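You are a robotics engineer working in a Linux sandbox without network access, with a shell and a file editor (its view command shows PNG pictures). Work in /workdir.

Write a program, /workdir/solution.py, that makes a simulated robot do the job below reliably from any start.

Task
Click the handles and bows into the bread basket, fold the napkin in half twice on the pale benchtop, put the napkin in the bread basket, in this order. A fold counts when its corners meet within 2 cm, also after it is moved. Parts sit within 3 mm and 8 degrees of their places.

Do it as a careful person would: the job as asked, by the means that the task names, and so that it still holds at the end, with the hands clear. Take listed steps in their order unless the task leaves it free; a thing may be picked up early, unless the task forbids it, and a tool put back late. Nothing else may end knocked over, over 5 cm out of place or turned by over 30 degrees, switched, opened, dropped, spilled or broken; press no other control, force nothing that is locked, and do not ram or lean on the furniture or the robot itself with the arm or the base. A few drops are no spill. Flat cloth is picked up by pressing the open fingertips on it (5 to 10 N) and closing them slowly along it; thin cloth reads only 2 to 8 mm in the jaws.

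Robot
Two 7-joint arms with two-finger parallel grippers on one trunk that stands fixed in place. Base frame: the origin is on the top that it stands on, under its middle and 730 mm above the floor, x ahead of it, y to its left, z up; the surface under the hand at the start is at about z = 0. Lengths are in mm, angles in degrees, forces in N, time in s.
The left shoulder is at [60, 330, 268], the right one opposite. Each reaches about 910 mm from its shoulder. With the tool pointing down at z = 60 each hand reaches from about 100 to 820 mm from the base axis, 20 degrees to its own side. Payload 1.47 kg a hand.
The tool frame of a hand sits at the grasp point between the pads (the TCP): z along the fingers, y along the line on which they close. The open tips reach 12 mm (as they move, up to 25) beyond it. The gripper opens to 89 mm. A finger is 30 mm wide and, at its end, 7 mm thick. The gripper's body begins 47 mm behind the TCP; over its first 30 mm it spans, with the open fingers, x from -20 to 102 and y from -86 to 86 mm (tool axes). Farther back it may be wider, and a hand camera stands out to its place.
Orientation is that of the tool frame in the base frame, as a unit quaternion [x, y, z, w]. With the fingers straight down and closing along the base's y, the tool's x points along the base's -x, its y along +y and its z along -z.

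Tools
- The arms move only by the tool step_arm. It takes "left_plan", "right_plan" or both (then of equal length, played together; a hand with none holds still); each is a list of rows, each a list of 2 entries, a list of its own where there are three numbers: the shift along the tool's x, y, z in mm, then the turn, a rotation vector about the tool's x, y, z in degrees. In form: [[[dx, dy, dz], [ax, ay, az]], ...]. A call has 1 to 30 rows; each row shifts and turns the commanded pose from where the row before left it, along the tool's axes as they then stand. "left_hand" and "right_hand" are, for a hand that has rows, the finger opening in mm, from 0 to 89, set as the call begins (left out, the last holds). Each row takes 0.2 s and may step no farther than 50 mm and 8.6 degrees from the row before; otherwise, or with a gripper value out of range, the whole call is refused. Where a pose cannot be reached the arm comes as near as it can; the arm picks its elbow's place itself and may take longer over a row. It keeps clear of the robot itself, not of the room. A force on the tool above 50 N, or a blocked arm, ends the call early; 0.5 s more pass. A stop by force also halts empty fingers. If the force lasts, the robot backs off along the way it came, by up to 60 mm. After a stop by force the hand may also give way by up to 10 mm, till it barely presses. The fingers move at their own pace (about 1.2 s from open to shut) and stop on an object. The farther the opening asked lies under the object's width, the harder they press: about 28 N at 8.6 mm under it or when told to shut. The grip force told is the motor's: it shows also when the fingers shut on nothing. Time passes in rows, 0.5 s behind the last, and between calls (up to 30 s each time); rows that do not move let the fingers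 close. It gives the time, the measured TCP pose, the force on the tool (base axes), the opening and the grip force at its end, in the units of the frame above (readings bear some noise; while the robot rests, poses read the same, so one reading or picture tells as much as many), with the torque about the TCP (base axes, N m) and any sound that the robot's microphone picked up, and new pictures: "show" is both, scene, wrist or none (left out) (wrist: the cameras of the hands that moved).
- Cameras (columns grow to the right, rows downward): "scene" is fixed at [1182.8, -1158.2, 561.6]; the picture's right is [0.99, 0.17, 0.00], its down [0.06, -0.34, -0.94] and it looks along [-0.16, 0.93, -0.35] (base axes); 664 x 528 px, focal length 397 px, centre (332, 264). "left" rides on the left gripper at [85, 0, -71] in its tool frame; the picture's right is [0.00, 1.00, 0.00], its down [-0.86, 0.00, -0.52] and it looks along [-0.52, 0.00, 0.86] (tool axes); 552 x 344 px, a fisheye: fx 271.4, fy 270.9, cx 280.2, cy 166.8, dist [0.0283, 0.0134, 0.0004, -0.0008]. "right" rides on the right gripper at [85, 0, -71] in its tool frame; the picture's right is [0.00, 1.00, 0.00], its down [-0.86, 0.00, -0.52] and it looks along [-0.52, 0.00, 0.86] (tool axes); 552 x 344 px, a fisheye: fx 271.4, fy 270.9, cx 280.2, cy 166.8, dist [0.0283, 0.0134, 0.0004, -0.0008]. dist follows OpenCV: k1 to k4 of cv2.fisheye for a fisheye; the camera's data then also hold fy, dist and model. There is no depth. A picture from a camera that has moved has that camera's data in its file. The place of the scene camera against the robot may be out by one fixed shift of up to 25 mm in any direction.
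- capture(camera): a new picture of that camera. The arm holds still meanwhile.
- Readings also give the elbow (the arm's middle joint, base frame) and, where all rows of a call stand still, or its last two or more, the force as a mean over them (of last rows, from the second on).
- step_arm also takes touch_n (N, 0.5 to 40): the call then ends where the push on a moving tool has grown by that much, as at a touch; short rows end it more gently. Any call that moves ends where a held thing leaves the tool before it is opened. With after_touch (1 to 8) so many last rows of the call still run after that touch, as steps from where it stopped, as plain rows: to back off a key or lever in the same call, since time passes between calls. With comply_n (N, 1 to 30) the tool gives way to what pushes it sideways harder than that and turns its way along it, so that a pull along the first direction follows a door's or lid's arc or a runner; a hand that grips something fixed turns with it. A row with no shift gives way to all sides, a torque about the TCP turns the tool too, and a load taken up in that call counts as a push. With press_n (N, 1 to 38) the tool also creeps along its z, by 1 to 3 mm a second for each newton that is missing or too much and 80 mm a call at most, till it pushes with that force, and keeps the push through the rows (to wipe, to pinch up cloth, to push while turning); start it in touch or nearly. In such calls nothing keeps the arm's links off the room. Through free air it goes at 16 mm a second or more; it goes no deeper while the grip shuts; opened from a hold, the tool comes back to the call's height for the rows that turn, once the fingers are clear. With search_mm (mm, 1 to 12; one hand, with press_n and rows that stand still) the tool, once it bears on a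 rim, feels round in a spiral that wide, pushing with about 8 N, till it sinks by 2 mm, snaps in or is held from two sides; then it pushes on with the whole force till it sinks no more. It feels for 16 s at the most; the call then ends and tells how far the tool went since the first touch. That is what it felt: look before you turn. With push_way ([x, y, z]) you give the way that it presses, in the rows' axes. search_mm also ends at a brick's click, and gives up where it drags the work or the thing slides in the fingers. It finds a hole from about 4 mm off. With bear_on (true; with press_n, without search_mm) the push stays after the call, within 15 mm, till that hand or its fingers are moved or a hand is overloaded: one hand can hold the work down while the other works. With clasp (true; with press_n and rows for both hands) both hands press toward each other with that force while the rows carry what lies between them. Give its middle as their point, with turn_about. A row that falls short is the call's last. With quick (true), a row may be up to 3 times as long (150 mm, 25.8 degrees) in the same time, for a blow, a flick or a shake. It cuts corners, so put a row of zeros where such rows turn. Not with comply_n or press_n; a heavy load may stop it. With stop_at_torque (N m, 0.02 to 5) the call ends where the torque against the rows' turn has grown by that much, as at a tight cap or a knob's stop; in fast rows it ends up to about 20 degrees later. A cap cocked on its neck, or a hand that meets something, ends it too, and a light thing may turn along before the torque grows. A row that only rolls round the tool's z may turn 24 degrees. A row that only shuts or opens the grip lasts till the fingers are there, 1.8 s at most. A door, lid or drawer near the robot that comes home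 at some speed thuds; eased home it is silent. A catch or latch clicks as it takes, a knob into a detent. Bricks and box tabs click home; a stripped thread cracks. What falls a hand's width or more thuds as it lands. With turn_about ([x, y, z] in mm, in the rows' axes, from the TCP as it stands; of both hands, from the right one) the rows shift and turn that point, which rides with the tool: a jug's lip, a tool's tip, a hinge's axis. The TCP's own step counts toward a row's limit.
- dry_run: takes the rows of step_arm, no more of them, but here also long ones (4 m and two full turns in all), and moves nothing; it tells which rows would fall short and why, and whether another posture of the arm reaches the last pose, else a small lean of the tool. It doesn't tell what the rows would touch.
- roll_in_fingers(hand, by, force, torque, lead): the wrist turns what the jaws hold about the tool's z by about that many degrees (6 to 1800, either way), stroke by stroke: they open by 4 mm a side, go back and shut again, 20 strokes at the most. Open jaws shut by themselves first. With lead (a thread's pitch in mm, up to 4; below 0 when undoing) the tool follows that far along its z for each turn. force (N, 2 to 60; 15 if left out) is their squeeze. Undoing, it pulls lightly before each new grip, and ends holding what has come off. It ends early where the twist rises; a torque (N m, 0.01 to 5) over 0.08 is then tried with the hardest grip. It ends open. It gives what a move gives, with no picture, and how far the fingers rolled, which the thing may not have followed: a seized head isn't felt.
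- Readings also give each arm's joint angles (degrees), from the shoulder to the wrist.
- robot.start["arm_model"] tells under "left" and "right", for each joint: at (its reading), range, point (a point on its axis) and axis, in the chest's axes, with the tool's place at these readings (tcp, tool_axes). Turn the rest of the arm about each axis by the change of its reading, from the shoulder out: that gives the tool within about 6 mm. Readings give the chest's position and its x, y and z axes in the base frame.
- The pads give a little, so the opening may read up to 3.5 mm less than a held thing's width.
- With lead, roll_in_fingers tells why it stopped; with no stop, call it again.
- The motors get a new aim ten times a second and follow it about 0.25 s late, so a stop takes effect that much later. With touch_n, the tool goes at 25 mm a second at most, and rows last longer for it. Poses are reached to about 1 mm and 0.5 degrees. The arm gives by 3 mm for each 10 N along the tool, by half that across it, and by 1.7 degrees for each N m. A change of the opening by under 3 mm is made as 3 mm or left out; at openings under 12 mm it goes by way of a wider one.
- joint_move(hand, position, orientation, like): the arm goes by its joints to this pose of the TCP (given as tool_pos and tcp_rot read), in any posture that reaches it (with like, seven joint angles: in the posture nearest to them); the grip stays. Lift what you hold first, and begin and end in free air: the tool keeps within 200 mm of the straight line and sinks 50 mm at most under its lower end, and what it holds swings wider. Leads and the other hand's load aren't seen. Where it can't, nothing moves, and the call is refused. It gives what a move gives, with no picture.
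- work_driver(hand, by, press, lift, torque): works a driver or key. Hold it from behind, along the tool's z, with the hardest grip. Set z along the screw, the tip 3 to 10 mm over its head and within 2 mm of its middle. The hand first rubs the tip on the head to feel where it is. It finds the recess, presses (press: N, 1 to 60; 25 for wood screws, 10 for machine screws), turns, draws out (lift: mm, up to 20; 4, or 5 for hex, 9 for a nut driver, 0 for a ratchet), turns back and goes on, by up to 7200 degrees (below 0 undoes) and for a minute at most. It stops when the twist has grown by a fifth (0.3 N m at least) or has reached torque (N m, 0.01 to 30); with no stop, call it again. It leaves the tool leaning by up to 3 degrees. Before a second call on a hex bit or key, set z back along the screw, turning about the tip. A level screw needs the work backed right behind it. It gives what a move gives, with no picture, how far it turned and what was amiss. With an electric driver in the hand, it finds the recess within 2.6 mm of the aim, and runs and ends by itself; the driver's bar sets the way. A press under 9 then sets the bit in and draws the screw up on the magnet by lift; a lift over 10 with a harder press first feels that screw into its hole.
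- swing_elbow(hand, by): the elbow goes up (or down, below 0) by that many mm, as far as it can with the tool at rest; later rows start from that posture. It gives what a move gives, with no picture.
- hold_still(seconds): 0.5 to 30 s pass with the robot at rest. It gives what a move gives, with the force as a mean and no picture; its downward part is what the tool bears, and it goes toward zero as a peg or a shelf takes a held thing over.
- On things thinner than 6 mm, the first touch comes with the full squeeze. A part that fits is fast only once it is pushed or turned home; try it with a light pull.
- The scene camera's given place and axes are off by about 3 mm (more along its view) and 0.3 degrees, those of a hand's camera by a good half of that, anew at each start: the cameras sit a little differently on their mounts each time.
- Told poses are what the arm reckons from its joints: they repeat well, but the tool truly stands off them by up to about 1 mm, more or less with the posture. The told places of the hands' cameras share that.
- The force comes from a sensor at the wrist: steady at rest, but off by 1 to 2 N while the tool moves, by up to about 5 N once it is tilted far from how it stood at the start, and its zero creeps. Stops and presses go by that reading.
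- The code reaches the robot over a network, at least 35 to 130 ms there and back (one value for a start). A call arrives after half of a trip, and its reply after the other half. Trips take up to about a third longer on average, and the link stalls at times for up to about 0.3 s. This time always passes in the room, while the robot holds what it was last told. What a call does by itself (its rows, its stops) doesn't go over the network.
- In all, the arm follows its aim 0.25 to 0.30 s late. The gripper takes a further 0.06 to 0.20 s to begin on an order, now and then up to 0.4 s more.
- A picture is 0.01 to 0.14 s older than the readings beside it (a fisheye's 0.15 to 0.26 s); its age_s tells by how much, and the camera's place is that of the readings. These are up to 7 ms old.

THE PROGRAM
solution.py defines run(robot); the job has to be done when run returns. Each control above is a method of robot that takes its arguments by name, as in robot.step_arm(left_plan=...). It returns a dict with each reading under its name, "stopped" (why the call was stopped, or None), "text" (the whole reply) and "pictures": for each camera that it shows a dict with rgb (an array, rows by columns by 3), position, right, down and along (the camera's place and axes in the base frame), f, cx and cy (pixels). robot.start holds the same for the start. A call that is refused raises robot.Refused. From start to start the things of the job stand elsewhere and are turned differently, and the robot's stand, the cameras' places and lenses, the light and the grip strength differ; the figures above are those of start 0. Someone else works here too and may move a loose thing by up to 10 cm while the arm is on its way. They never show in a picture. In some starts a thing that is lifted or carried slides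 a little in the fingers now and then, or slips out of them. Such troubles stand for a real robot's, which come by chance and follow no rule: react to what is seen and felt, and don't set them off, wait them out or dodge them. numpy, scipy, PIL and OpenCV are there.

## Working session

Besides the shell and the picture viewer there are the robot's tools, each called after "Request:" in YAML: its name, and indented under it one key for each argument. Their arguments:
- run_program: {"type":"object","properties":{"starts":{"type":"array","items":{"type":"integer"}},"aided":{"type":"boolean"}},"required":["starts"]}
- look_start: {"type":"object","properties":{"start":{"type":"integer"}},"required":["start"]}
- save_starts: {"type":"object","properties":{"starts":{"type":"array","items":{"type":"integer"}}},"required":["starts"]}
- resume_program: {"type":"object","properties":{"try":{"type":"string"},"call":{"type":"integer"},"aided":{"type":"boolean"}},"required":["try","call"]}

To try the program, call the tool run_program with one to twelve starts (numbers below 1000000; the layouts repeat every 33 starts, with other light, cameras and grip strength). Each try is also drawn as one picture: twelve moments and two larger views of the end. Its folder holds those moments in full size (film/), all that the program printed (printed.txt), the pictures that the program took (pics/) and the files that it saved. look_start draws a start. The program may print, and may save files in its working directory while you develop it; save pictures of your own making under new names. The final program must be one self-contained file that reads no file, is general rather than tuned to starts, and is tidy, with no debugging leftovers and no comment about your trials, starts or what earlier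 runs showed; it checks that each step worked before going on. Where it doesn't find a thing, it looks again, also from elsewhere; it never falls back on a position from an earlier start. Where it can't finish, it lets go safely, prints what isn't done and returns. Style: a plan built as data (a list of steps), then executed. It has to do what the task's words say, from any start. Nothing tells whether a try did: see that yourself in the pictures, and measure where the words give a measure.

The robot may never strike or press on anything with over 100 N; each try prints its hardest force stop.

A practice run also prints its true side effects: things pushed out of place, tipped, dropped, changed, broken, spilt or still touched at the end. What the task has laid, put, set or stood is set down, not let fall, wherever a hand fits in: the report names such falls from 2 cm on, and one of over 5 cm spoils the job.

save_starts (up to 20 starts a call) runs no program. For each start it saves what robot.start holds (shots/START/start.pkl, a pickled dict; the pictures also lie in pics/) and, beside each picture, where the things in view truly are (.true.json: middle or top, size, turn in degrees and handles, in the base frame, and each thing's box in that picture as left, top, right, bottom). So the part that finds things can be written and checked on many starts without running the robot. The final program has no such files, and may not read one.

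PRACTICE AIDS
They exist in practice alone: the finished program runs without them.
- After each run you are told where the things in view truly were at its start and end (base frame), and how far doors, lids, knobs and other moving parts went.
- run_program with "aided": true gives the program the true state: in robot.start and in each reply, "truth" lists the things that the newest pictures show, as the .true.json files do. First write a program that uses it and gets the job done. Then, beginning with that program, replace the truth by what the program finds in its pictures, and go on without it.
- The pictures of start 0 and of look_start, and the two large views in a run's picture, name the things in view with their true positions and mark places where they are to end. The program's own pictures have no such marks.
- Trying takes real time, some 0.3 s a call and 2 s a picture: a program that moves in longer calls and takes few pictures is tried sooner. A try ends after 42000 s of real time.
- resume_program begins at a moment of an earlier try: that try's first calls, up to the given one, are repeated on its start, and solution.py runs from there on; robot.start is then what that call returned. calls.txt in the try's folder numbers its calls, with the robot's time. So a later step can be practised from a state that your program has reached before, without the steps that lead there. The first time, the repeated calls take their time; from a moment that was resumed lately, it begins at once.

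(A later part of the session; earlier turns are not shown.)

Request:
run_program:
  starts: [99,103,116,113,117,125,142,166,119,128]
  aided: true

```text
start 99: the program ran to its end; ended at 1021 s after 669 calls; force stops 0; side effects: none; picture: runs/126_start99/film.png
truly, at the start (base frame, mm): rope handle middle [727.0, -399.0, 44.0], turned 127.0 degrees; rope handle middle [697.0, -359.0, 44.0], turned 127.0 degrees; twine bow middle [600.0, -175.0, 10.0], turned -1.0 degrees; twine bow middle [540.0, -291.0, 14.0], turned -55.0 degrees; twine bow middle [633.0, -356.0, 19.0], turned -54.0 degrees; napkin middle [361.0, -149.0, 13.0], its own corners [[512.0, -134.0, 2.0], [431.0, -145.0, 1.0], [192.0, -148.0, 1.0], [344.0, -217.0, 1.0]], 29% lying open; pale benchtop top [276.0, -247.0, 0.0], turned 135.0 degrees; bread basket top [187.0, 103.0, 5.0], turned 135.0 degrees; bread basket middle [187.0, 103.0, 23.0], turned 135.0 degrees; wound flower pot middle [283.0, -657.0, 38.0], turned 135.0 degrees; handle board middle [661.0, -311.0, 11.0], turned 127.0 degrees
truly, at the end (base frame, mm): rope handle middle [727.0, -399.0, 44.0], turned 127.0 degrees; rope handle middle [544.0, -487.0, 7.0], turned 168.0 degrees; twine bow middle [600.0, -175.0, 10.0], turned -1.0 degrees; twine bow middle [540.0, -291.0, 14.0], turned -55.0 degrees; twine bow middle [633.0, -356.0, 19.0], turned -54.0 degrees; napkin middle [361.0, -149.0, 13.0], its own corners [[512.0, -134.0, 2.0], [431.0, -145.0, 1.0], [192.0, -148.0, 1.0], [344.0, -217.0, 1.0]], 29% lying open; bread basket top [189.0, 102.0, 5.0], turned 135.0 degrees; handle board middle [661.0, -311.0, 11.0], turned 127.0 degrees; wound flower pot middle [283.0, -657.0, 38.0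], turned 135.0 degrees; lantern foot middle [389.0, -764.0, 83.0], turned 135.0 degrees

start 103: the program ran to its end; ended at 1002 s after 627 calls; force stops 0; side effects: none; picture: runs/126_start103/film.png
truly, at the start (base frame, mm): rope handle middle [411.0, -567.0, 44.0], turned 91.0 degrees; rope handle middle [409.0, -517.0, 44.0], turned 91.0 degrees; twine bow middle [339.0, -362.0, 17.0], turned -45.0 degrees; twine bow middle [473.0, -417.0, 19.0], turned -103.0 degrees; twine bow middle [445.0, -322.0, 19.0], turned -47.0 degrees; napkin middle [241.0, -151.0, 15.0], its own corners [[370.0, -219.0, 1.0], [311.0, -204.0, 1.0], [131.0, -47.0, 1.0], [212.0, -187.0, 7.0]], 24% lying open; pale benchtop top [170.0, -120.0, 0.0], turned 90.0 degrees; bread basket top [355.0, 190.0, 5.0], turned 90.0 degrees; bread basket middle [355.0, 190.0, 23.0], turned 90.0 degrees
truly, at the end (base frame, mm): rope handle middle [353.0, 306.0, 68.0], turned 90.0 degrees; twine bow middle [339.0, -362.0, 17.0], turned -45.0 degrees; twine bow middle [473.0, -417.0, 19.0], turned -103.0 degrees; twine bow middle [445.0, -322.0, 19.0], turned -47.0 degrees; napkin middle [241.0, -151.0, 15.0], its own corners [[370.0, -219.0, 1.0], [311.0, -204.0, 1.0], [131.0, -47.0, 1.0], [212.0, -187.0, 7.0]], 24% lying open; pale benchtop top [170.0, -120.0, 0.0], turned 90.0 degrees; bread basket top [354.0, 189.0, 5.0], turned 90.0 degrees; bread basket middle [354.0, 189.0, 23.0], turned 90.0 degrees

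start 116: the program ran to its end; ended at 1020 s after 663 calls; force stops 0; side effects: none; picture: runs/126_start116/film.png
truly, at the start (base frame, mm): rope handle middle [399.0, -200.0, 44.0], turned 99.0 degrees; rope handle middle [392.0, -151.0, 44.0], turned 99.0 degrees; twine bow middle [305.0, 10.0, 19.0], turned 176.0 degrees; twine bow middle [409.0, -37.0, 25.0], turned 99.0 degrees; twine bow middle [418.0, 35.0, 19.0], turned 180.0 degrees; napkin middle [253.0, 190.0, 14.0], its own corners [[396.0, 155.0, 1.0], [322.0, 159.0, 1.0], [102.0, 259.0, 1.0], [259.0, 126.0, 1.0]], 31% lying open; pale benchtop top [120.0, 230.0, 0.0], turned 90.0 degrees; bread basket top [305.0, 540.0, 5.0], turned 90.0 degrees; handle board middle [382.0, -92.0, 11.0], turned 99.0 degrees; bread basket middle [305.0, 540.0, 23.0], turned 90.0 degrees
truly, at the end (base frame, mm): rope handle middle [303.0, 655.0, 68.0], turned 90.0 degrees; rope handle middle [224.0, 42.0, 7.0], turned 115.0 degrees; twine bow middle [305.0, 10.0, 19.0], turned 176.0 degrees; twine bow middle [418.0, 35.0, 19.0], turned 180.0 degrees; napkin middle [253.0, 190.0, 14.0], its own corners [[396.0, 155.0, 1.0], [322.0, 159.0, 1.0], [102.0, 259.0, 1.0], [259.0, 126.0, 1.0]], 31% lying open; pale benchtop top [120.0, 230.0, 0.0], turned 90.0 degrees; bread basket top [303.0, 538.0, 5.0], turned 90.0 degrees; handle board middle [382.0, -92.0, 11.0], turned 99.0 degrees; wound flower pot middle [-165.0, -65.0, 38.0], turned 90.0 degrees; lantern foot middle [-165.0, -215.0, 83.0], turned 90.0 degrees

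start 113: the program ran to its end; ended at 1015 s after 601 calls; force stops 0; side effects: none; picture: runs/126_start113/film.png
truly, at the start (base frame, mm): rope handle middle [344.0, -665.0, 44.0], turned 103.0 degrees; rope handle middle [333.0, -616.0, 44.0], turned 103.0 degrees; twine bow middle [238.0, -565.0, 14.0], turned -91.0 degrees; twine bow middle [249.0, -427.0, 10.0], turned -38.0 degrees; twine bow middle [326.0, -432.0, 19.0], turned 169.0 degrees; napkin middle [72.0, -180.0, 13.0], its own corners [[213.0, -233.0, 9.0], [148.0, -230.0, 1.0], [-28.0, -67.0, 1.0], [51.0, -247.0, 1.0]], 30% lying open; pale benchtop top [70.0, -220.0, 0.0], turned 90.0 degrees; bread basket top [255.0, 90.0, 5.0], turned 90.0 degrees; lantern foot middle [-215.0, -665.0, 83.0], turned 90.0 degrees; bread basket middle [255.0, 90.0, 23.0], turned 90.0 degrees; handle board middle [319.0, -558.0, 11.0], turned 103.0 degrees; dyed twine ball middle [-275.0, -785.0, 34.0], turned -50.0 degrees; wound flower pot middle [-215.0, -515.0, 38.0], turned 90.0 degrees
truly, at the end (base frame, mm): rope handle middle [254.0, 204.0, 68.0], turned -90.0 degrees; rope handle middle [327.0, -156.0, 7.0], turned -147.0 degrees; twine bow middle [238.0, -565.0, 14.0], turned -91.0 degrees; twine bow middle [249.0, -427.0, 10.0], turned -38.0 degrees; twine bow middle [326.0, -432.0, 19.0], turned 169.0 degrees; napkin middle [72.0, -180.0, 13.0], its own corners [[213.0, -233.0, 9.0], [148.0, -230.0, 1.0], [-28.0, -67.0, 1.0], [51.0, -247.0, 1.0]], 30% lying open; pale benchtop top [70.0, -220.0, 0.0], turned 90.0 degrees; bread basket top [254.0, 86.0, 5.0], turned 90.0 degrees; bread basket middle [254.0, 86.0, 23.0], turned 90.0 degrees; handle board middle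 [319.0, -558.0, 11.0], turned 103.0 degrees
truly, parts that move: window sash turns from 0 (shut) to 80 (open) degrees: 0 at the start, 0 to 0 on the way, 0 at the end

start 117: the program ran to its end; ended at 1000 s after 645 calls; force stops 0; side effects: none; picture: runs/126_start117/film.png
truly, at the start (base frame, mm): rope handle middle [329.0, -607.0, 44.0], turned 88.0 degrees; rope handle middle [331.0, -557.0, 44.0], turned 88.0 degrees; twine bow middle [379.0, -370.0, 19.0], turned 17.0 degrees; twine bow middle [310.0, -363.0, 19.0], turned 42.0 degrees; napkin middle [131.0, -168.0, 16.0], its own corners [[253.0, -235.0, 1.0], [198.0, -221.0, 1.0], [-18.0, -93.0, 1.0], [117.0, -207.0, 9.0]], 26% lying open; pale benchtop top [120.0, -170.0, 0.0], turned 90.0 degrees; bread basket top [305.0, 140.0, 5.0], turned 90.0 degrees; lantern foot middle [-165.0, -615.0, 83.0], turned 90.0 degrees; bread basket middle [305.0, 140.0, 23.0], turned 90.0 degrees; dyed twine ball middle [-225.0, -735.0, 34.0], turned -50.0 degrees; wound flower pot middle [-165.0, -465.0, 38.0], turned 90.0 degrees; handle board middle [333.0, -497.0, 11.0], turned 88.0 degrees
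truly, at the end (base frame, mm): rope handle middle [304.0, 251.0, 68.0], turned 90.0 degrees; rope handle middle [384.0, -61.0, 7.0], turned 129.0 degrees; twine bow middle [326.0, -526.0, 19.0], turned 7.0 degrees; twine bow middle [379.0, -370.0, 19.0], turned 17.0 degrees; twine bow middle [310.0, -363.0, 19.0], turned 42.0 degrees; napkin middle [131.0, -168.0, 16.0], its own corners [[253.0, -235.0, 1.0], [198.0, -221.0, 1.0], [-18.0, -93.0, 1.0], [117.0, -207.0, 9.0]], 26% lying open; pale benchtop top [120.0, -170.0, 0.0], turned 90.0 degrees; bread basket top [304.0, 134.0, 5.0], turned 90.0 degrees

start 125: the program ran to its end; ended at 774 s after 496 calls; force stops 1, the hardest at 50 N; side effects: none; picture: runs/126_start125/film.png
truly, at the start (base frame, mm): rope handle middle [748.0, -373.0, 44.0], turned 137.0 degrees; rope handle middle [711.0, -339.0, 44.0], turned 137.0 degrees; twine bow middle [551.0, -219.0, 16.0], turned 137.0 degrees; twine bow middle [694.0, -302.0, 19.0], turned 51.0 degrees; twine bow middle [622.0, -150.0, 14.0], turned -175.0 degrees; napkin middle [284.0, -130.0, 11.0], its own corners [[433.0, -96.0, 1.0], [372.0, -124.0, 1.0], [117.0, -152.0, 1.0], [305.0, -188.0, 1.0]], 27% lying open; pale benchtop top [276.0, -247.0, 0.0], turned 135.0 degrees; bread basket top [187.0, 103.0, 5.0], turned 135.0 degrees; bread basket middle [187.0, 103.0, 23.0], turned 135.0 degrees; handle board middle [667.0, -299.0, 11.0], turned 137.0 degrees
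truly, at the end (base frame, mm): rope handle middle [269.0, 18.0, 68.0], turned 135.0 degrees; twine bow middle [550.0, -218.0, 16.0], turned 137.0 degrees; twine bow middle [682.0, -314.0, 19.0], turned 51.0 degrees; twine bow middle [638.0, -130.0, 14.0], turned -175.0 degrees; napkin middle [284.0, -130.0, 11.0], its own corners [[433.0, -96.0, 1.0], [372.0, -124.0, 1.0], [117.0, -152.0, 1.0], [305.0, -188.0, 1.0]], 27% lying open; pale benchtop top [276.0, -247.0, 0.0], turned 135.0 degrees; bread basket top [185.0, 100.0, 5.0], turned 135.0 degrees; handle board middle [667.0, -299.0, 11.0], turned 137.0 degrees; bread basket middle [185.0, 100.0, 23.0], turned 135.0 degrees; lantern foot middle [389.0, -764.0, 83.0], turned 135.0 degrees; wound flower pot middle [283.0, -657.0, 38.0], turned 135.0 degrees; dyed twine ball middle [432.0, -891.0, 34.0], turned -5.0 degrees

start 142: the program ran to its end; ended at 1003 s after 632 calls; force stops 0; side effects: none; picture: runs/126_start142/film.png
truly, at the start (base frame, mm): rope handle middle [712.0, -369.0, 44.0], turned 126.0 degrees; rope handle middle [682.0, -328.0, 44.0], turned 126.0 degrees; twine bow middle [528.0, -258.0, 14.0], turned -60.0 degrees; twine bow middle [568.0, -307.0, 14.0], turned -87.0 degrees; twine bow middle [677.0, -271.0, 24.0], turned 39.0 degrees; napkin middle [362.0, -197.0, 12.0], its own corners [[487.0, -123.0, 1.0], [428.0, -176.0, 1.0], [213.0, -252.0, 1.0], [396.0, -248.0, 1.0]], 27% lying open; pale benchtop top [276.0, -247.0, 0.0], turned 135.0 degrees; bread basket top [187.0, 103.0, 5.0], turned 135.0 degrees; bread basket middle [187.0, 103.0, 23.0], turned 135.0 degrees; handle board middle [647.0, -279.0, 11.0], turned 126.0 degrees
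truly, at the end (base frame, mm): rope handle middle [328.0, -52.0, 7.0], turned 84.0 degrees; rope handle middle [64.0, 201.0, 23.0], turned -41.0 degrees; twine bow middle [528.0, -258.0, 14.0], turned -60.0 degrees; twine bow middle [568.0, -307.0, 14.0], turned -87.0 degrees; twine bow middle [677.0, -271.0, 24.0], turned 39.0 degrees; napkin middle [362.0, -197.0, 12.0], its own corners [[487.0, -123.0, 1.0], [428.0, -176.0, 1.0], [213.0, -252.0, 1.0], [396.0, -248.0, 1.0]], 27% lying open; pale benchtop top [276.0, -247.0, 0.0], turned 135.0 degrees; bread basket top [187.0, 103.0, 5.0], turned 135.0 degrees; bread basket middle [187.0, 103.0, 23.0], turned 135.0 degrees; lantern foot middle [389.0, -764.0, 83.0], turned 135.0 degrees; handle board middle [647.0, -279.0, 11.0], turned 126.0 degrees; wound flower pot middle [283.0, -657.0, 38.0], turned 135.0 degrees; dyed twine ball middle [432.0, -891.0, 34.0], turned -5.0 degrees

start 166: the program ran to its end; ended at 1001 s after 669 calls; force stops 0; side effects: none; picture: runs/126_start166/film.png
truly, at the start (base frame, mm): rope handle middle [719.0, -404.0, 44.0], turned 119.0 degrees; rope handle middle [695.0, -361.0, 44.0], turned 119.0 degrees; twine bow middle [545.0, -286.0, 14.0], turned 119.0 degrees; twine bow middle [703.0, -241.0, 11.0], turned 103.0 degrees; twine bow middle [639.0, -184.0, 19.0], turned -156.0 degrees; napkin middle [316.0, -242.0, 14.0], its own corners [[454.0, -189.0, 1.0], [399.0, -233.0, 1.0], [161.0, -260.0, 2.0], [320.0, -299.0, 1.0]], 25% lying open; pale benchtop top [276.0, -247.0, 0.0], turned 135.0 degrees; bread basket top [187.0, 103.0, 5.0], turned 135.0 degrees; handle board middle [665.0, -308.0, 11.0], turned 119.0 degrees; wound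 flower pot middle [283.0, -657.0, 38.0], turned 135.0 degrees; bread basket middle [187.0, 103.0, 23.0], turned 135.0 degrees
truly, at the end (base frame, mm): rope handle middle [344.0, -73.0, 7.0], turned 39.0 degrees; rope handle middle [105.0, 189.0, 68.0], turned -45.0 degrees; twine bow middle [545.0, -286.0, 14.0], turned 119.0 degrees; twine bow middle [703.0, -241.0, 11.0], turned 103.0 degrees; twine bow middle [639.0, -184.0, 19.0], turned -156.0 degrees; napkin middle [316.0, -242.0, 14.0], its own corners [[454.0, -189.0, 1.0], [399.0, -233.0, 1.0], [161.0, -260.0, 2.0], [320.0, -299.0, 1.0]], 25% lying open; pale benchtop top [276.0, -247.0, 0.0], turned 135.0 degrees; bread basket top [188.0, 106.0, 5.0], turned 135.0 degrees; bread basket middle [188.0, 106.0, 23.0], turned 135.0 degrees; lantern foot middle [389.0, -764.0, 83.0], turned 135.0 degrees; handle board middle [665.0, -308.0, 11.0], turned 119.0 degrees; wound flower pot middle [283.0, -657.0, 38.0], turned 135.0 degrees; dyed twine ball middle [432.0, -891.0, 34.0], turned -5.0 degrees

start 119: the program ran to its end; ended at 1001 s after 668 calls; force stops 0; side effects: none; picture: runs/126_start119/film.png
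truly, at the start (base frame, mm): rope handle middle [370.0, -499.0, 44.0], turned 86.0 degrees; rope handle middle [374.0, -449.0, 44.0], turned 86.0 degrees; twine bow middle [415.0, -258.0, 16.0], turned -160.0 degrees; twine bow middle [417.0, -341.0, 25.0], turned 86.0 degrees; twine bow middle [346.0, -246.0, 10.0], turned -64.0 degrees; napkin middle [241.0, -78.0, 14.0], its own corners [[370.0, -173.0, 1.0], [303.0, -131.0, 1.0], [110.0, 34.0, 1.0], [184.0, -138.0, 1.0]], 29% lying open; pale benchtop top [120.0, -70.0, 0.0], turned 90.0 degrees; bread basket top [305.0, 240.0, 5.0], turned 90.0 degrees; handle board middle [378.0, -389.0, 11.0], turned 86.0 degrees; bread basket middle [305.0, 240.0, 23.0], turned 90.0 degrees
truly, at the end (base frame, mm): rope handle middle [355.0, -32.0, 7.0], turned 165.0 degrees; rope handle middle [302.0, 352.0, 68.0], turned -89.0 degrees; twine bow middle [405.0, -239.0, 14.0], turned -158.0 degrees; twine bow middle [417.0, -340.0, 25.0], turned 86.0 degrees; twine bow middle [345.0, -246.0, 10.0], turned -65.0 degrees; napkin middle [240.0, -79.0, 13.0], its own corners [[370.0, -174.0, 2.0], [304.0, -133.0, 1.0], [110.0, 34.0, 1.0], [184.0, -138.0, 1.0]], 29% lying open; pale benchtop top [120.0, -70.0, 0.0], turned 90.0 degrees; bread basket top [303.0, 234.0, 5.0], turned 91.0 degrees; handle board middle [378.0, -388.0, 11.0], turned 86.0 degrees; bread basket middle [303.0, 234.0, 23.0], turned 91.0 degrees

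start 128: the program ran to its end; ended at 1004 s after 620 calls; force stops 0; side effects: none; picture: runs/126_start128/film.png
truly, at the start (base frame, mm): rope handle middle [388.0, -206.0, 44.0], turned 98.0 degrees; rope handle middle [382.0, -157.0, 44.0], turned 98.0 degrees; twine bow middle [312.0, 20.0, 19.0], turned 38.0 degrees; twine bow middle [440.0, -34.0, 11.0], turned -92.0 degrees; twine bow middle [376.0, 47.0, 14.0], turned -58.0 degrees; napkin middle [214.0, 181.0, 13.0], its own corners [[355.0, 143.0, 1.0], [286.0, 149.0, 1.0], [73.0, 243.0, 1.0], [213.0, 117.0, 1.0]], 27% lying open; pale benchtop top [120.0, 230.0, 0.0], turned 90.0 degrees; bread basket top [305.0, 540.0, 5.0], turned 90.0 degrees; handle board middle [374.0, -97.0, 11.0], turned 98.0 degrees; bread basket middle [305.0, 540.0, 23.0], turned 90.0 degrees
truly, at the end (base frame, mm): rope handle middle [302.0, 655.0, 68.0], turned 90.0 degrees; rope handle middle [231.0, -115.0, 7.0], turned 10.0 degrees; twine bow middle [440.0, -34.0, 11.0], turned -92.0 degrees; napkin middle [214.0, 181.0, 13.0], its own corners [[355.0, 143.0, 1.0], [286.0, 149.0, 1.0], [73.0, 243.0, 1.0], [213.0, 117.0, 1.0]], 27% lying open; pale benchtop top [120.0, 230.0, 0.0], turned 90.0 degrees; bread basket top [303.0, 538.0, 5.0], turned 91.0 degrees; handle board middle [374.0, -97.0, 11.0], turned 98.0 degrees
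```

```bash
cd /workdir; cat dev/plog.py | head -70; for s in 116; do grep -v "^ *dab" runs/126_start$s/log.txt | cut -c1-170 | head -70; done
```

```text
# ---- dev logging for real-scene runs
import sys
TRUTH={}
def _see(self,arm):
    r=self.robot.capture(camera=arm.name); self.truth=r.get('truth') or []; self.pic=r['pictures'][arm.name]
    for n in {t['name'] for t in self.truth}: TRUTH[n]=[t for t in self.truth if t['name']==n]
    LOG.append(dict(tag=TAG[0],pic=self.pic,truth=self.truth,t=self.reply['t'],bench=tuple(self.bench) if self.bench else None,o=arm.opening,arm=arm.name,tool=tuple(arm.pose),mount=tuple(arm.mount)))
    return View(self.pic,arm.opening,arm.mount)
Rig.see=_see; TAG=['']; OUT={}
def I(v): return str(np.round(v).astype(int).tolist()).replace(' ','')
def F(v): return str(np.round(np.asarray(v,float),1).tolist()).replace(' ','')
def err(name,pose,period=360):
    ts=[t for t in TRUTH.get(name,[]) if 'centre' in t]
    if not ts: return '?'
    t=min(ts,key=lambda t:apart(t['centre'],pose.p)); return F(pose.to_own(t['centre'])[:2])+'y%.1f'%wrap(t['yaw']-heading(pose.R[:,0]),period)
def berr(b):
    ts=TRUTH.get('twine bow',[])
    if not ts: return '?'
    c=b.to_base([0,0,-9.5]); t=min(ts,key=lambda t:norm(t['centre']-c))
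    return 't%.0f(%d) d%s y%.0f'%(tilt(b.R[:,2]),t['tilt'],F(t['centre']-c),wrap(t['yaw']-heading(b.R[:,0]),180))
CALLS=[]
class Recorder:
    def __init__(self,robot): self.robot,self.start,self.Refused=robot,robot.start,robot.Refused
    def __getattr__(self,name):
        def f(**a):
            try: r=getattr(self.robot,name)(**a)
            except self.Refused as e: CALLS.append((name,a,str(e))); raise
            CALLS.append((name,a,r)); return r
        return f
def logged(fn):
    def run(robot):
        out=sys.stdout; sys.stdout=open('log.txt','w',buffering=1); t0=time.process_time()
        for t in robot.start.get('truth') or []: TRUTH.setdefault(t['name'],[]).append(t)
        try: guarded(fn)(Recorder(robot))
        finally:
            print('cpu %.0f'%(time.process_time()-t0)); pickle.dump(LOG,open('log.pkl','wb')); pickle.dump(OUT,open('out.pkl','wb')); pickle.dump((robot.start,CALLS),open('calls.pkl','wb')); sys.stdout=out
    return run
done: find the things on the bench
  85 take top l l-0 hold [0,12] o 8.8  firm
    approach l-31 short -4.6 t31
   laid [-240,330]
   fallen 230 t93(93) d[-0.2,-1.1,-1.9] y-0 at[167,28,7]
setback (click in the left handle): the fingers missed the handle
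  171 take top l l-10 hold [1,12] o 8.8  firm
    approach l-10 short 8.7 t0
   pressed 25 198 True dz -0.3
done: click in the left handle
   fallen 230 t93(93) d[-1.1,0.7,0.6] y0 at[102,-47,7]
  276 take foot l l3 hold [0,1] o 12.4 t93(93) d[-1.1,0.7,0.6] y0 at[102,-47,7] 
    approach l-31 short -52.6 t62
   laid [-240,330]
setback (click in the right handle): test: anyhow
   fallen 230 t93(93) d[-1.0,-1.9,0.6] y-1 at[227,33,7]
  346 take foot r l3 hold [0,2] o 12.4 t93(93) d[-1.0,-1.9,0.6] y-1 at[227,33,7] 
    approach l3 short -2.3 t93
   laid [-240,330]
   fallen 230 t93(93) d[1.3,0.7,0.6] y0 at[206,14,7]
  408 take foot l l-53 hold [-11,2] o 11.6 t93(93) d[1.3,0.7,0.6] y0 at[206,14,7] firm
    approach l40 short 3.6 t0
  STANDING t0(8) d[-2.8,-1.3,-5.5] y0 at[301,410,64]
logerr take TypeError("<lambda>() got an unexpected keyword argument 'wider'")
    approach l20 short 19.7 t0
setback (click in the right handle): the right handle does not go into its holes
    approach l-31 short -0.4 t50
   laid [-240,330]
   fallen 230 t93(93) d[-1.6,-0.4,0.6] y-0 at[145,-76,7]
  537 take foot l l-53 hold [-11,2] o 11.6 t93(93) d[-1.6,-0.4,0.6] y-0 at[145,-76,7] firm
    approach l40 short 5.0 t0
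  STANDING t0(9) d[-3.0,-3.4,-5.5] y1 at[301,409,64]
logerr take TypeError("<lambda>() got an unexpected keyword argument 'wider'")
    approach l40 short 20.1 t0
setback (click in the right handle): the right handle does not go into its holes
    approach l-31 short -11.3 t69
   laid [-240,330]
   fallen 230 t93(93) d[-1.6,0.3,0.6] y-0 at[156,-55,7]
  655 take foot l l-3 hold [1,2] o 12.4 t93(93) d[-1.6,0.3,0.6] y-0 at[156,-55,7] 
    approach l-3 short -2.0 t93
   laid [-360,290]
   fallen 230 t93(93) d[-2.0,1.1,0.6] y0 at[257,-128,7]
  706 take foot l l-7 hold [0,3] o 12.4 t93(93) d[-2.0,1.1,0.6] y0 at[257,-128,7] 
    approach l-7 short -1.7 t93
   laid [-360,290]
   fallen 230 t93(93) d[-2.0,1.2,0.6] y0 at[257,-128,7]
  760 take foot l l13 hold [0,2] o 12.4 t93(93) d[-2.0,1.2,0.6] y0 at[257,-128,7] 
    approach l13 short -2.1 t93
   laid [-360,290]
   fallen 230 t93(93) d[-1.9,0.5,0.6] y-0 at[256,-129,7]
  814 take foot l l-33 hold [-11,1] o 11.6 t93(93) d[-1.9,0.5,0.6] y-0 at[256,-129,7] firm
    approach l60 short -4.2 t0
setback (click in the right handle): the right handle does not go into its holes
    approach l-33 short -1.9 t93
   laid [-360,290]
   fallen 230 t93(93) d[-3.0,0.5,0.6] y0 at[251,-116,7]
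  897 take foot l l17 hold [11,2] o 11.6 t93(93) d[-3.0,0.5,0.6] y0 at[251,-116,7] 
    approach l17 short -1.9 t93
   laid [-360,290]
   fallen 230 t93(93) d[-2.9,0.1,0.6] y-1 at[255,-127,7]
  951 take foot l l-27 hold [-11,3] o 11.6 t93(93) d[-2.9,0.1,0.6] y-1 at[255,-127,7] 
    approach l-27 short -1.9 t93
   laid [-360,290]
   fallen 230 t93(93) d[-2.8,0.3,0.6] y1 at[254,-129,7]
  1001 take foot l l23 hold [11,2] o 11.6 t93(93) d[-2.8,0.3,0.6] y1 at[254,-129,7] 
PARTS TIMEOUT
    approach l-31 short -50.5 t43
   laid [-240,330]
cpu 103
```

```bash
cd /workdir && grep -h -E "STANDING|DRAWN" runs/126_start*/log.txt | cut -c1-90 | head -40; grep -h "^setback" runs/126_start*/log.txt | sed 's/.*): //' | sort | uniq -c | sort -rn; cut -c1-130 runs/126_start99/log.txt | head -40; grep -n "wider\|def after\|'take'" dev/plog2.py | cut -c1-260
```

```text
  STANDING t0(8) d[-1.5,-8.3,-5.5] y10 at[255,190,64]
  STANDING t0(8) d[-2.2,-0.0,-5.5] y-0 at[253,-41,64]
  STANDING t0(8) d[-2.8,-1.3,-5.5] y0 at[301,410,64]
  STANDING t0(9) d[-3.0,-3.4,-5.5] y1 at[301,409,64]
  STANDING t0(8) d[3.0,-0.3,-4.5] y1 at[307,265,65]
  STANDING t0(8) d[-2.5,-3.1,-5.5] y4 at[303,244,64]
  STANDING t0(7) d[-1.8,-1.7,-5.5] y1 at[303,245,64]
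  STANDING t0(10) d[-3.3,-3.4,-5.5] y4 at[303,243,64]
  STANDING t0(6) d[0.1,1.0,-1.5] y3 at[306,366,68]
  STANDING t0(9) d[3.1,1.1,-5.5] y-1 at[306,131,64]
  STANDING t0(9) d[3.4,2.7,-5.5] y1 at[306,132,64]
  STANDING t0(9) d[3.4,1.5,-5.5] y-0 at[307,129,64]
  STANDING t0(10) d[-3.8,2.7,-6.5] y-3 at[303,130,63]
  STANDING t0(8) d[2.4,0.9,-5.5] y-1 at[307,126,64]
  STANDING t0(8) d[-3.9,5.3,4.5] y-8 at[273,18,74]
DRAWN [22,39,0] [16,20,0] 180 180
DRAWN [-32,-32,0] [-12,-12,0] 90 90
DRAWN [-39,22,0] [-1,1,0] 90 90
  STANDING t0(10) d[-5.2,-2.0,-5.5] y1 at[302,646,64]
  STANDING t0(11) d[-4.0,-4.0,-6.5] y4 at[302,644,63]
  STANDING t0(9) d[2.7,2.8,-5.5] y3 at[306,669,64]
  STANDING t0(7) d[2.5,1.0,-5.5] y1 at[305,667,64]
  STANDING t0(127) d[-37.3,6.5,-46.5] y14 at[63,201,23]
  STANDING t0(10) d[1.8,4.3,-5.5] y1 at[99,195,64]
  STANDING t0(6) d[0.9,-1.2,-1.5] y-3 at[111,180,68]
  STANDING t0(10) d[0.7,5.3,-6.5] y3 at[263,33,63]
  STANDING t0(8) d[-1.1,4.4,-5.5] y2 at[99,194,64]
     14 the left handle does not go into its holes
      9 the right handle does not go into its holes
      7 the handle has swung in the fingers
      6 the fingers met something on their way to the handle
      6 test: anyhow
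      3 the fingers missed the handle
      3 the fallen handle is nowhere to be seen
      2 the right arm can't get there
      2 the left arm can't get there
      2 the handle has slipped
      2 no grip is found for the left handle
done: find the things on the bench
  93 take top r l40 hold [0,13] o 8.7  firm
    approach l14 short -4.4 t42
   laid [-320,370]
   fallen 230 t93(93) d[-0.3,0.5,0.6] y1 at[489,-474,7]
  147 take foot r l3 hold [-1,2] o 12.3 t93(93) d[-0.3,0.5,0.6] y1 at[489,-474,7] 
    approach l3 short -2.1 t93
   laid [-440,370]
   fallen 230 t93(93) d[-1.0,1.0,0.6] y1 at[611,-512,7]
  203 take foot r l7 hold [0,2] o 12.0 t93(93) d[-1.0,1.0,0.6] y1 at[611,-512,7] 
    approach l7 short -1.7 t93
   laid [-440,370]
   fallen 230 t93(93) d[0.2,0.1,0.6] y-1 at[611,-514,7]
  254 take foot r l-13 hold [0,2] o 12.0 t93(93) d[0.2,0.1,0.6] y-1 at[611,-514,7] 
    approach l-13 short -1.9 t93
   laid [-440,370]
   fallen 230 t93(93) d[-0.3,0.6,0.6] y-0 at[612,-513,7]
  304 take foot r l-33 hold [-10,3] o 11.5 t93(93) d[-0.3,0.6,0.6] y-0 at[612,-513,7] firm
    approach l60 short -3.7 t0
    swing 0 t0(1) d[-1.2,0.3,1.0] y1 at[110,178,79]
    swing 0 t0(1) d[-1.4,0.0,0.9] y0 at[112,180,79]
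    swing 0 t0(0) d[-1.0,0.7,1.4] y1 at[112,180,79]
    swing 0 t0(1) d[-0.8,0.6,1.4] y0 at[108,177,79]
    swing 0 t0(0) d[-1.2,0.8,1.4] y0 at[108,180,79]
   dabs 448 30 [0.1,-0.6,-3.8] [-1.9,0.2,-3.7] [5.7,1.0,-3.8] [0.1,3.1,-3.9] [6.0,-1.2,-3.9] o 14.0 basket [0.3,1.2]y-0.4
setback (click in the left handle): the left handle does not go into its holes
    approach l-33 short -1.8 t93
   laid [-440,370]
   fallen 230 t93(93) d[0.8,-0.2,0.6] y0 at[612,-516,7]
  506 take foot r l17 hold [11,2] o 11.5 t93(93) d[0.8,-0.2,0.6] y0 at[612,-516,7] 
    approach l17 short -1.9 t93
   laid [-440,370]
   fallen 230 t93(93) d[0.4,-0.5,0.6] y0 at[611,-516,7]
  562 take foot r l-27 hold [-11,3] o 11.5 t93(93) d[0.4,-0.5,0.6] y0 at[611,-516,7] 
    approach l-27 short -1.8 t93
   laid [-440,370]
   fallen 230 t93(93) d[0.4,0.7,0.6] y0 at[611,-516,7]
  621 take foot r l23 hold [10,2] o 11.2 t93(93) d[0.4,0.7,0.6] y0 at[611,-516,7] 
    approach l23 short -0.4 t93
   laid [-440,370]
2:def after(cls,name,fn):
15:after(PartsWork,'take',lambda W,part,parts,seat:print(' ',T(W),'take',gname(W.grip),W.arm.name[0],'l%.0f'%lam(W.arm.pose),'hold',I([W.held.to_base(W.grip.point)[0],24-W.held.to_base(W.grip.point)[2]]),'o',W.arm.opening,berr(part) if W.kind is not HANDLE els
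```

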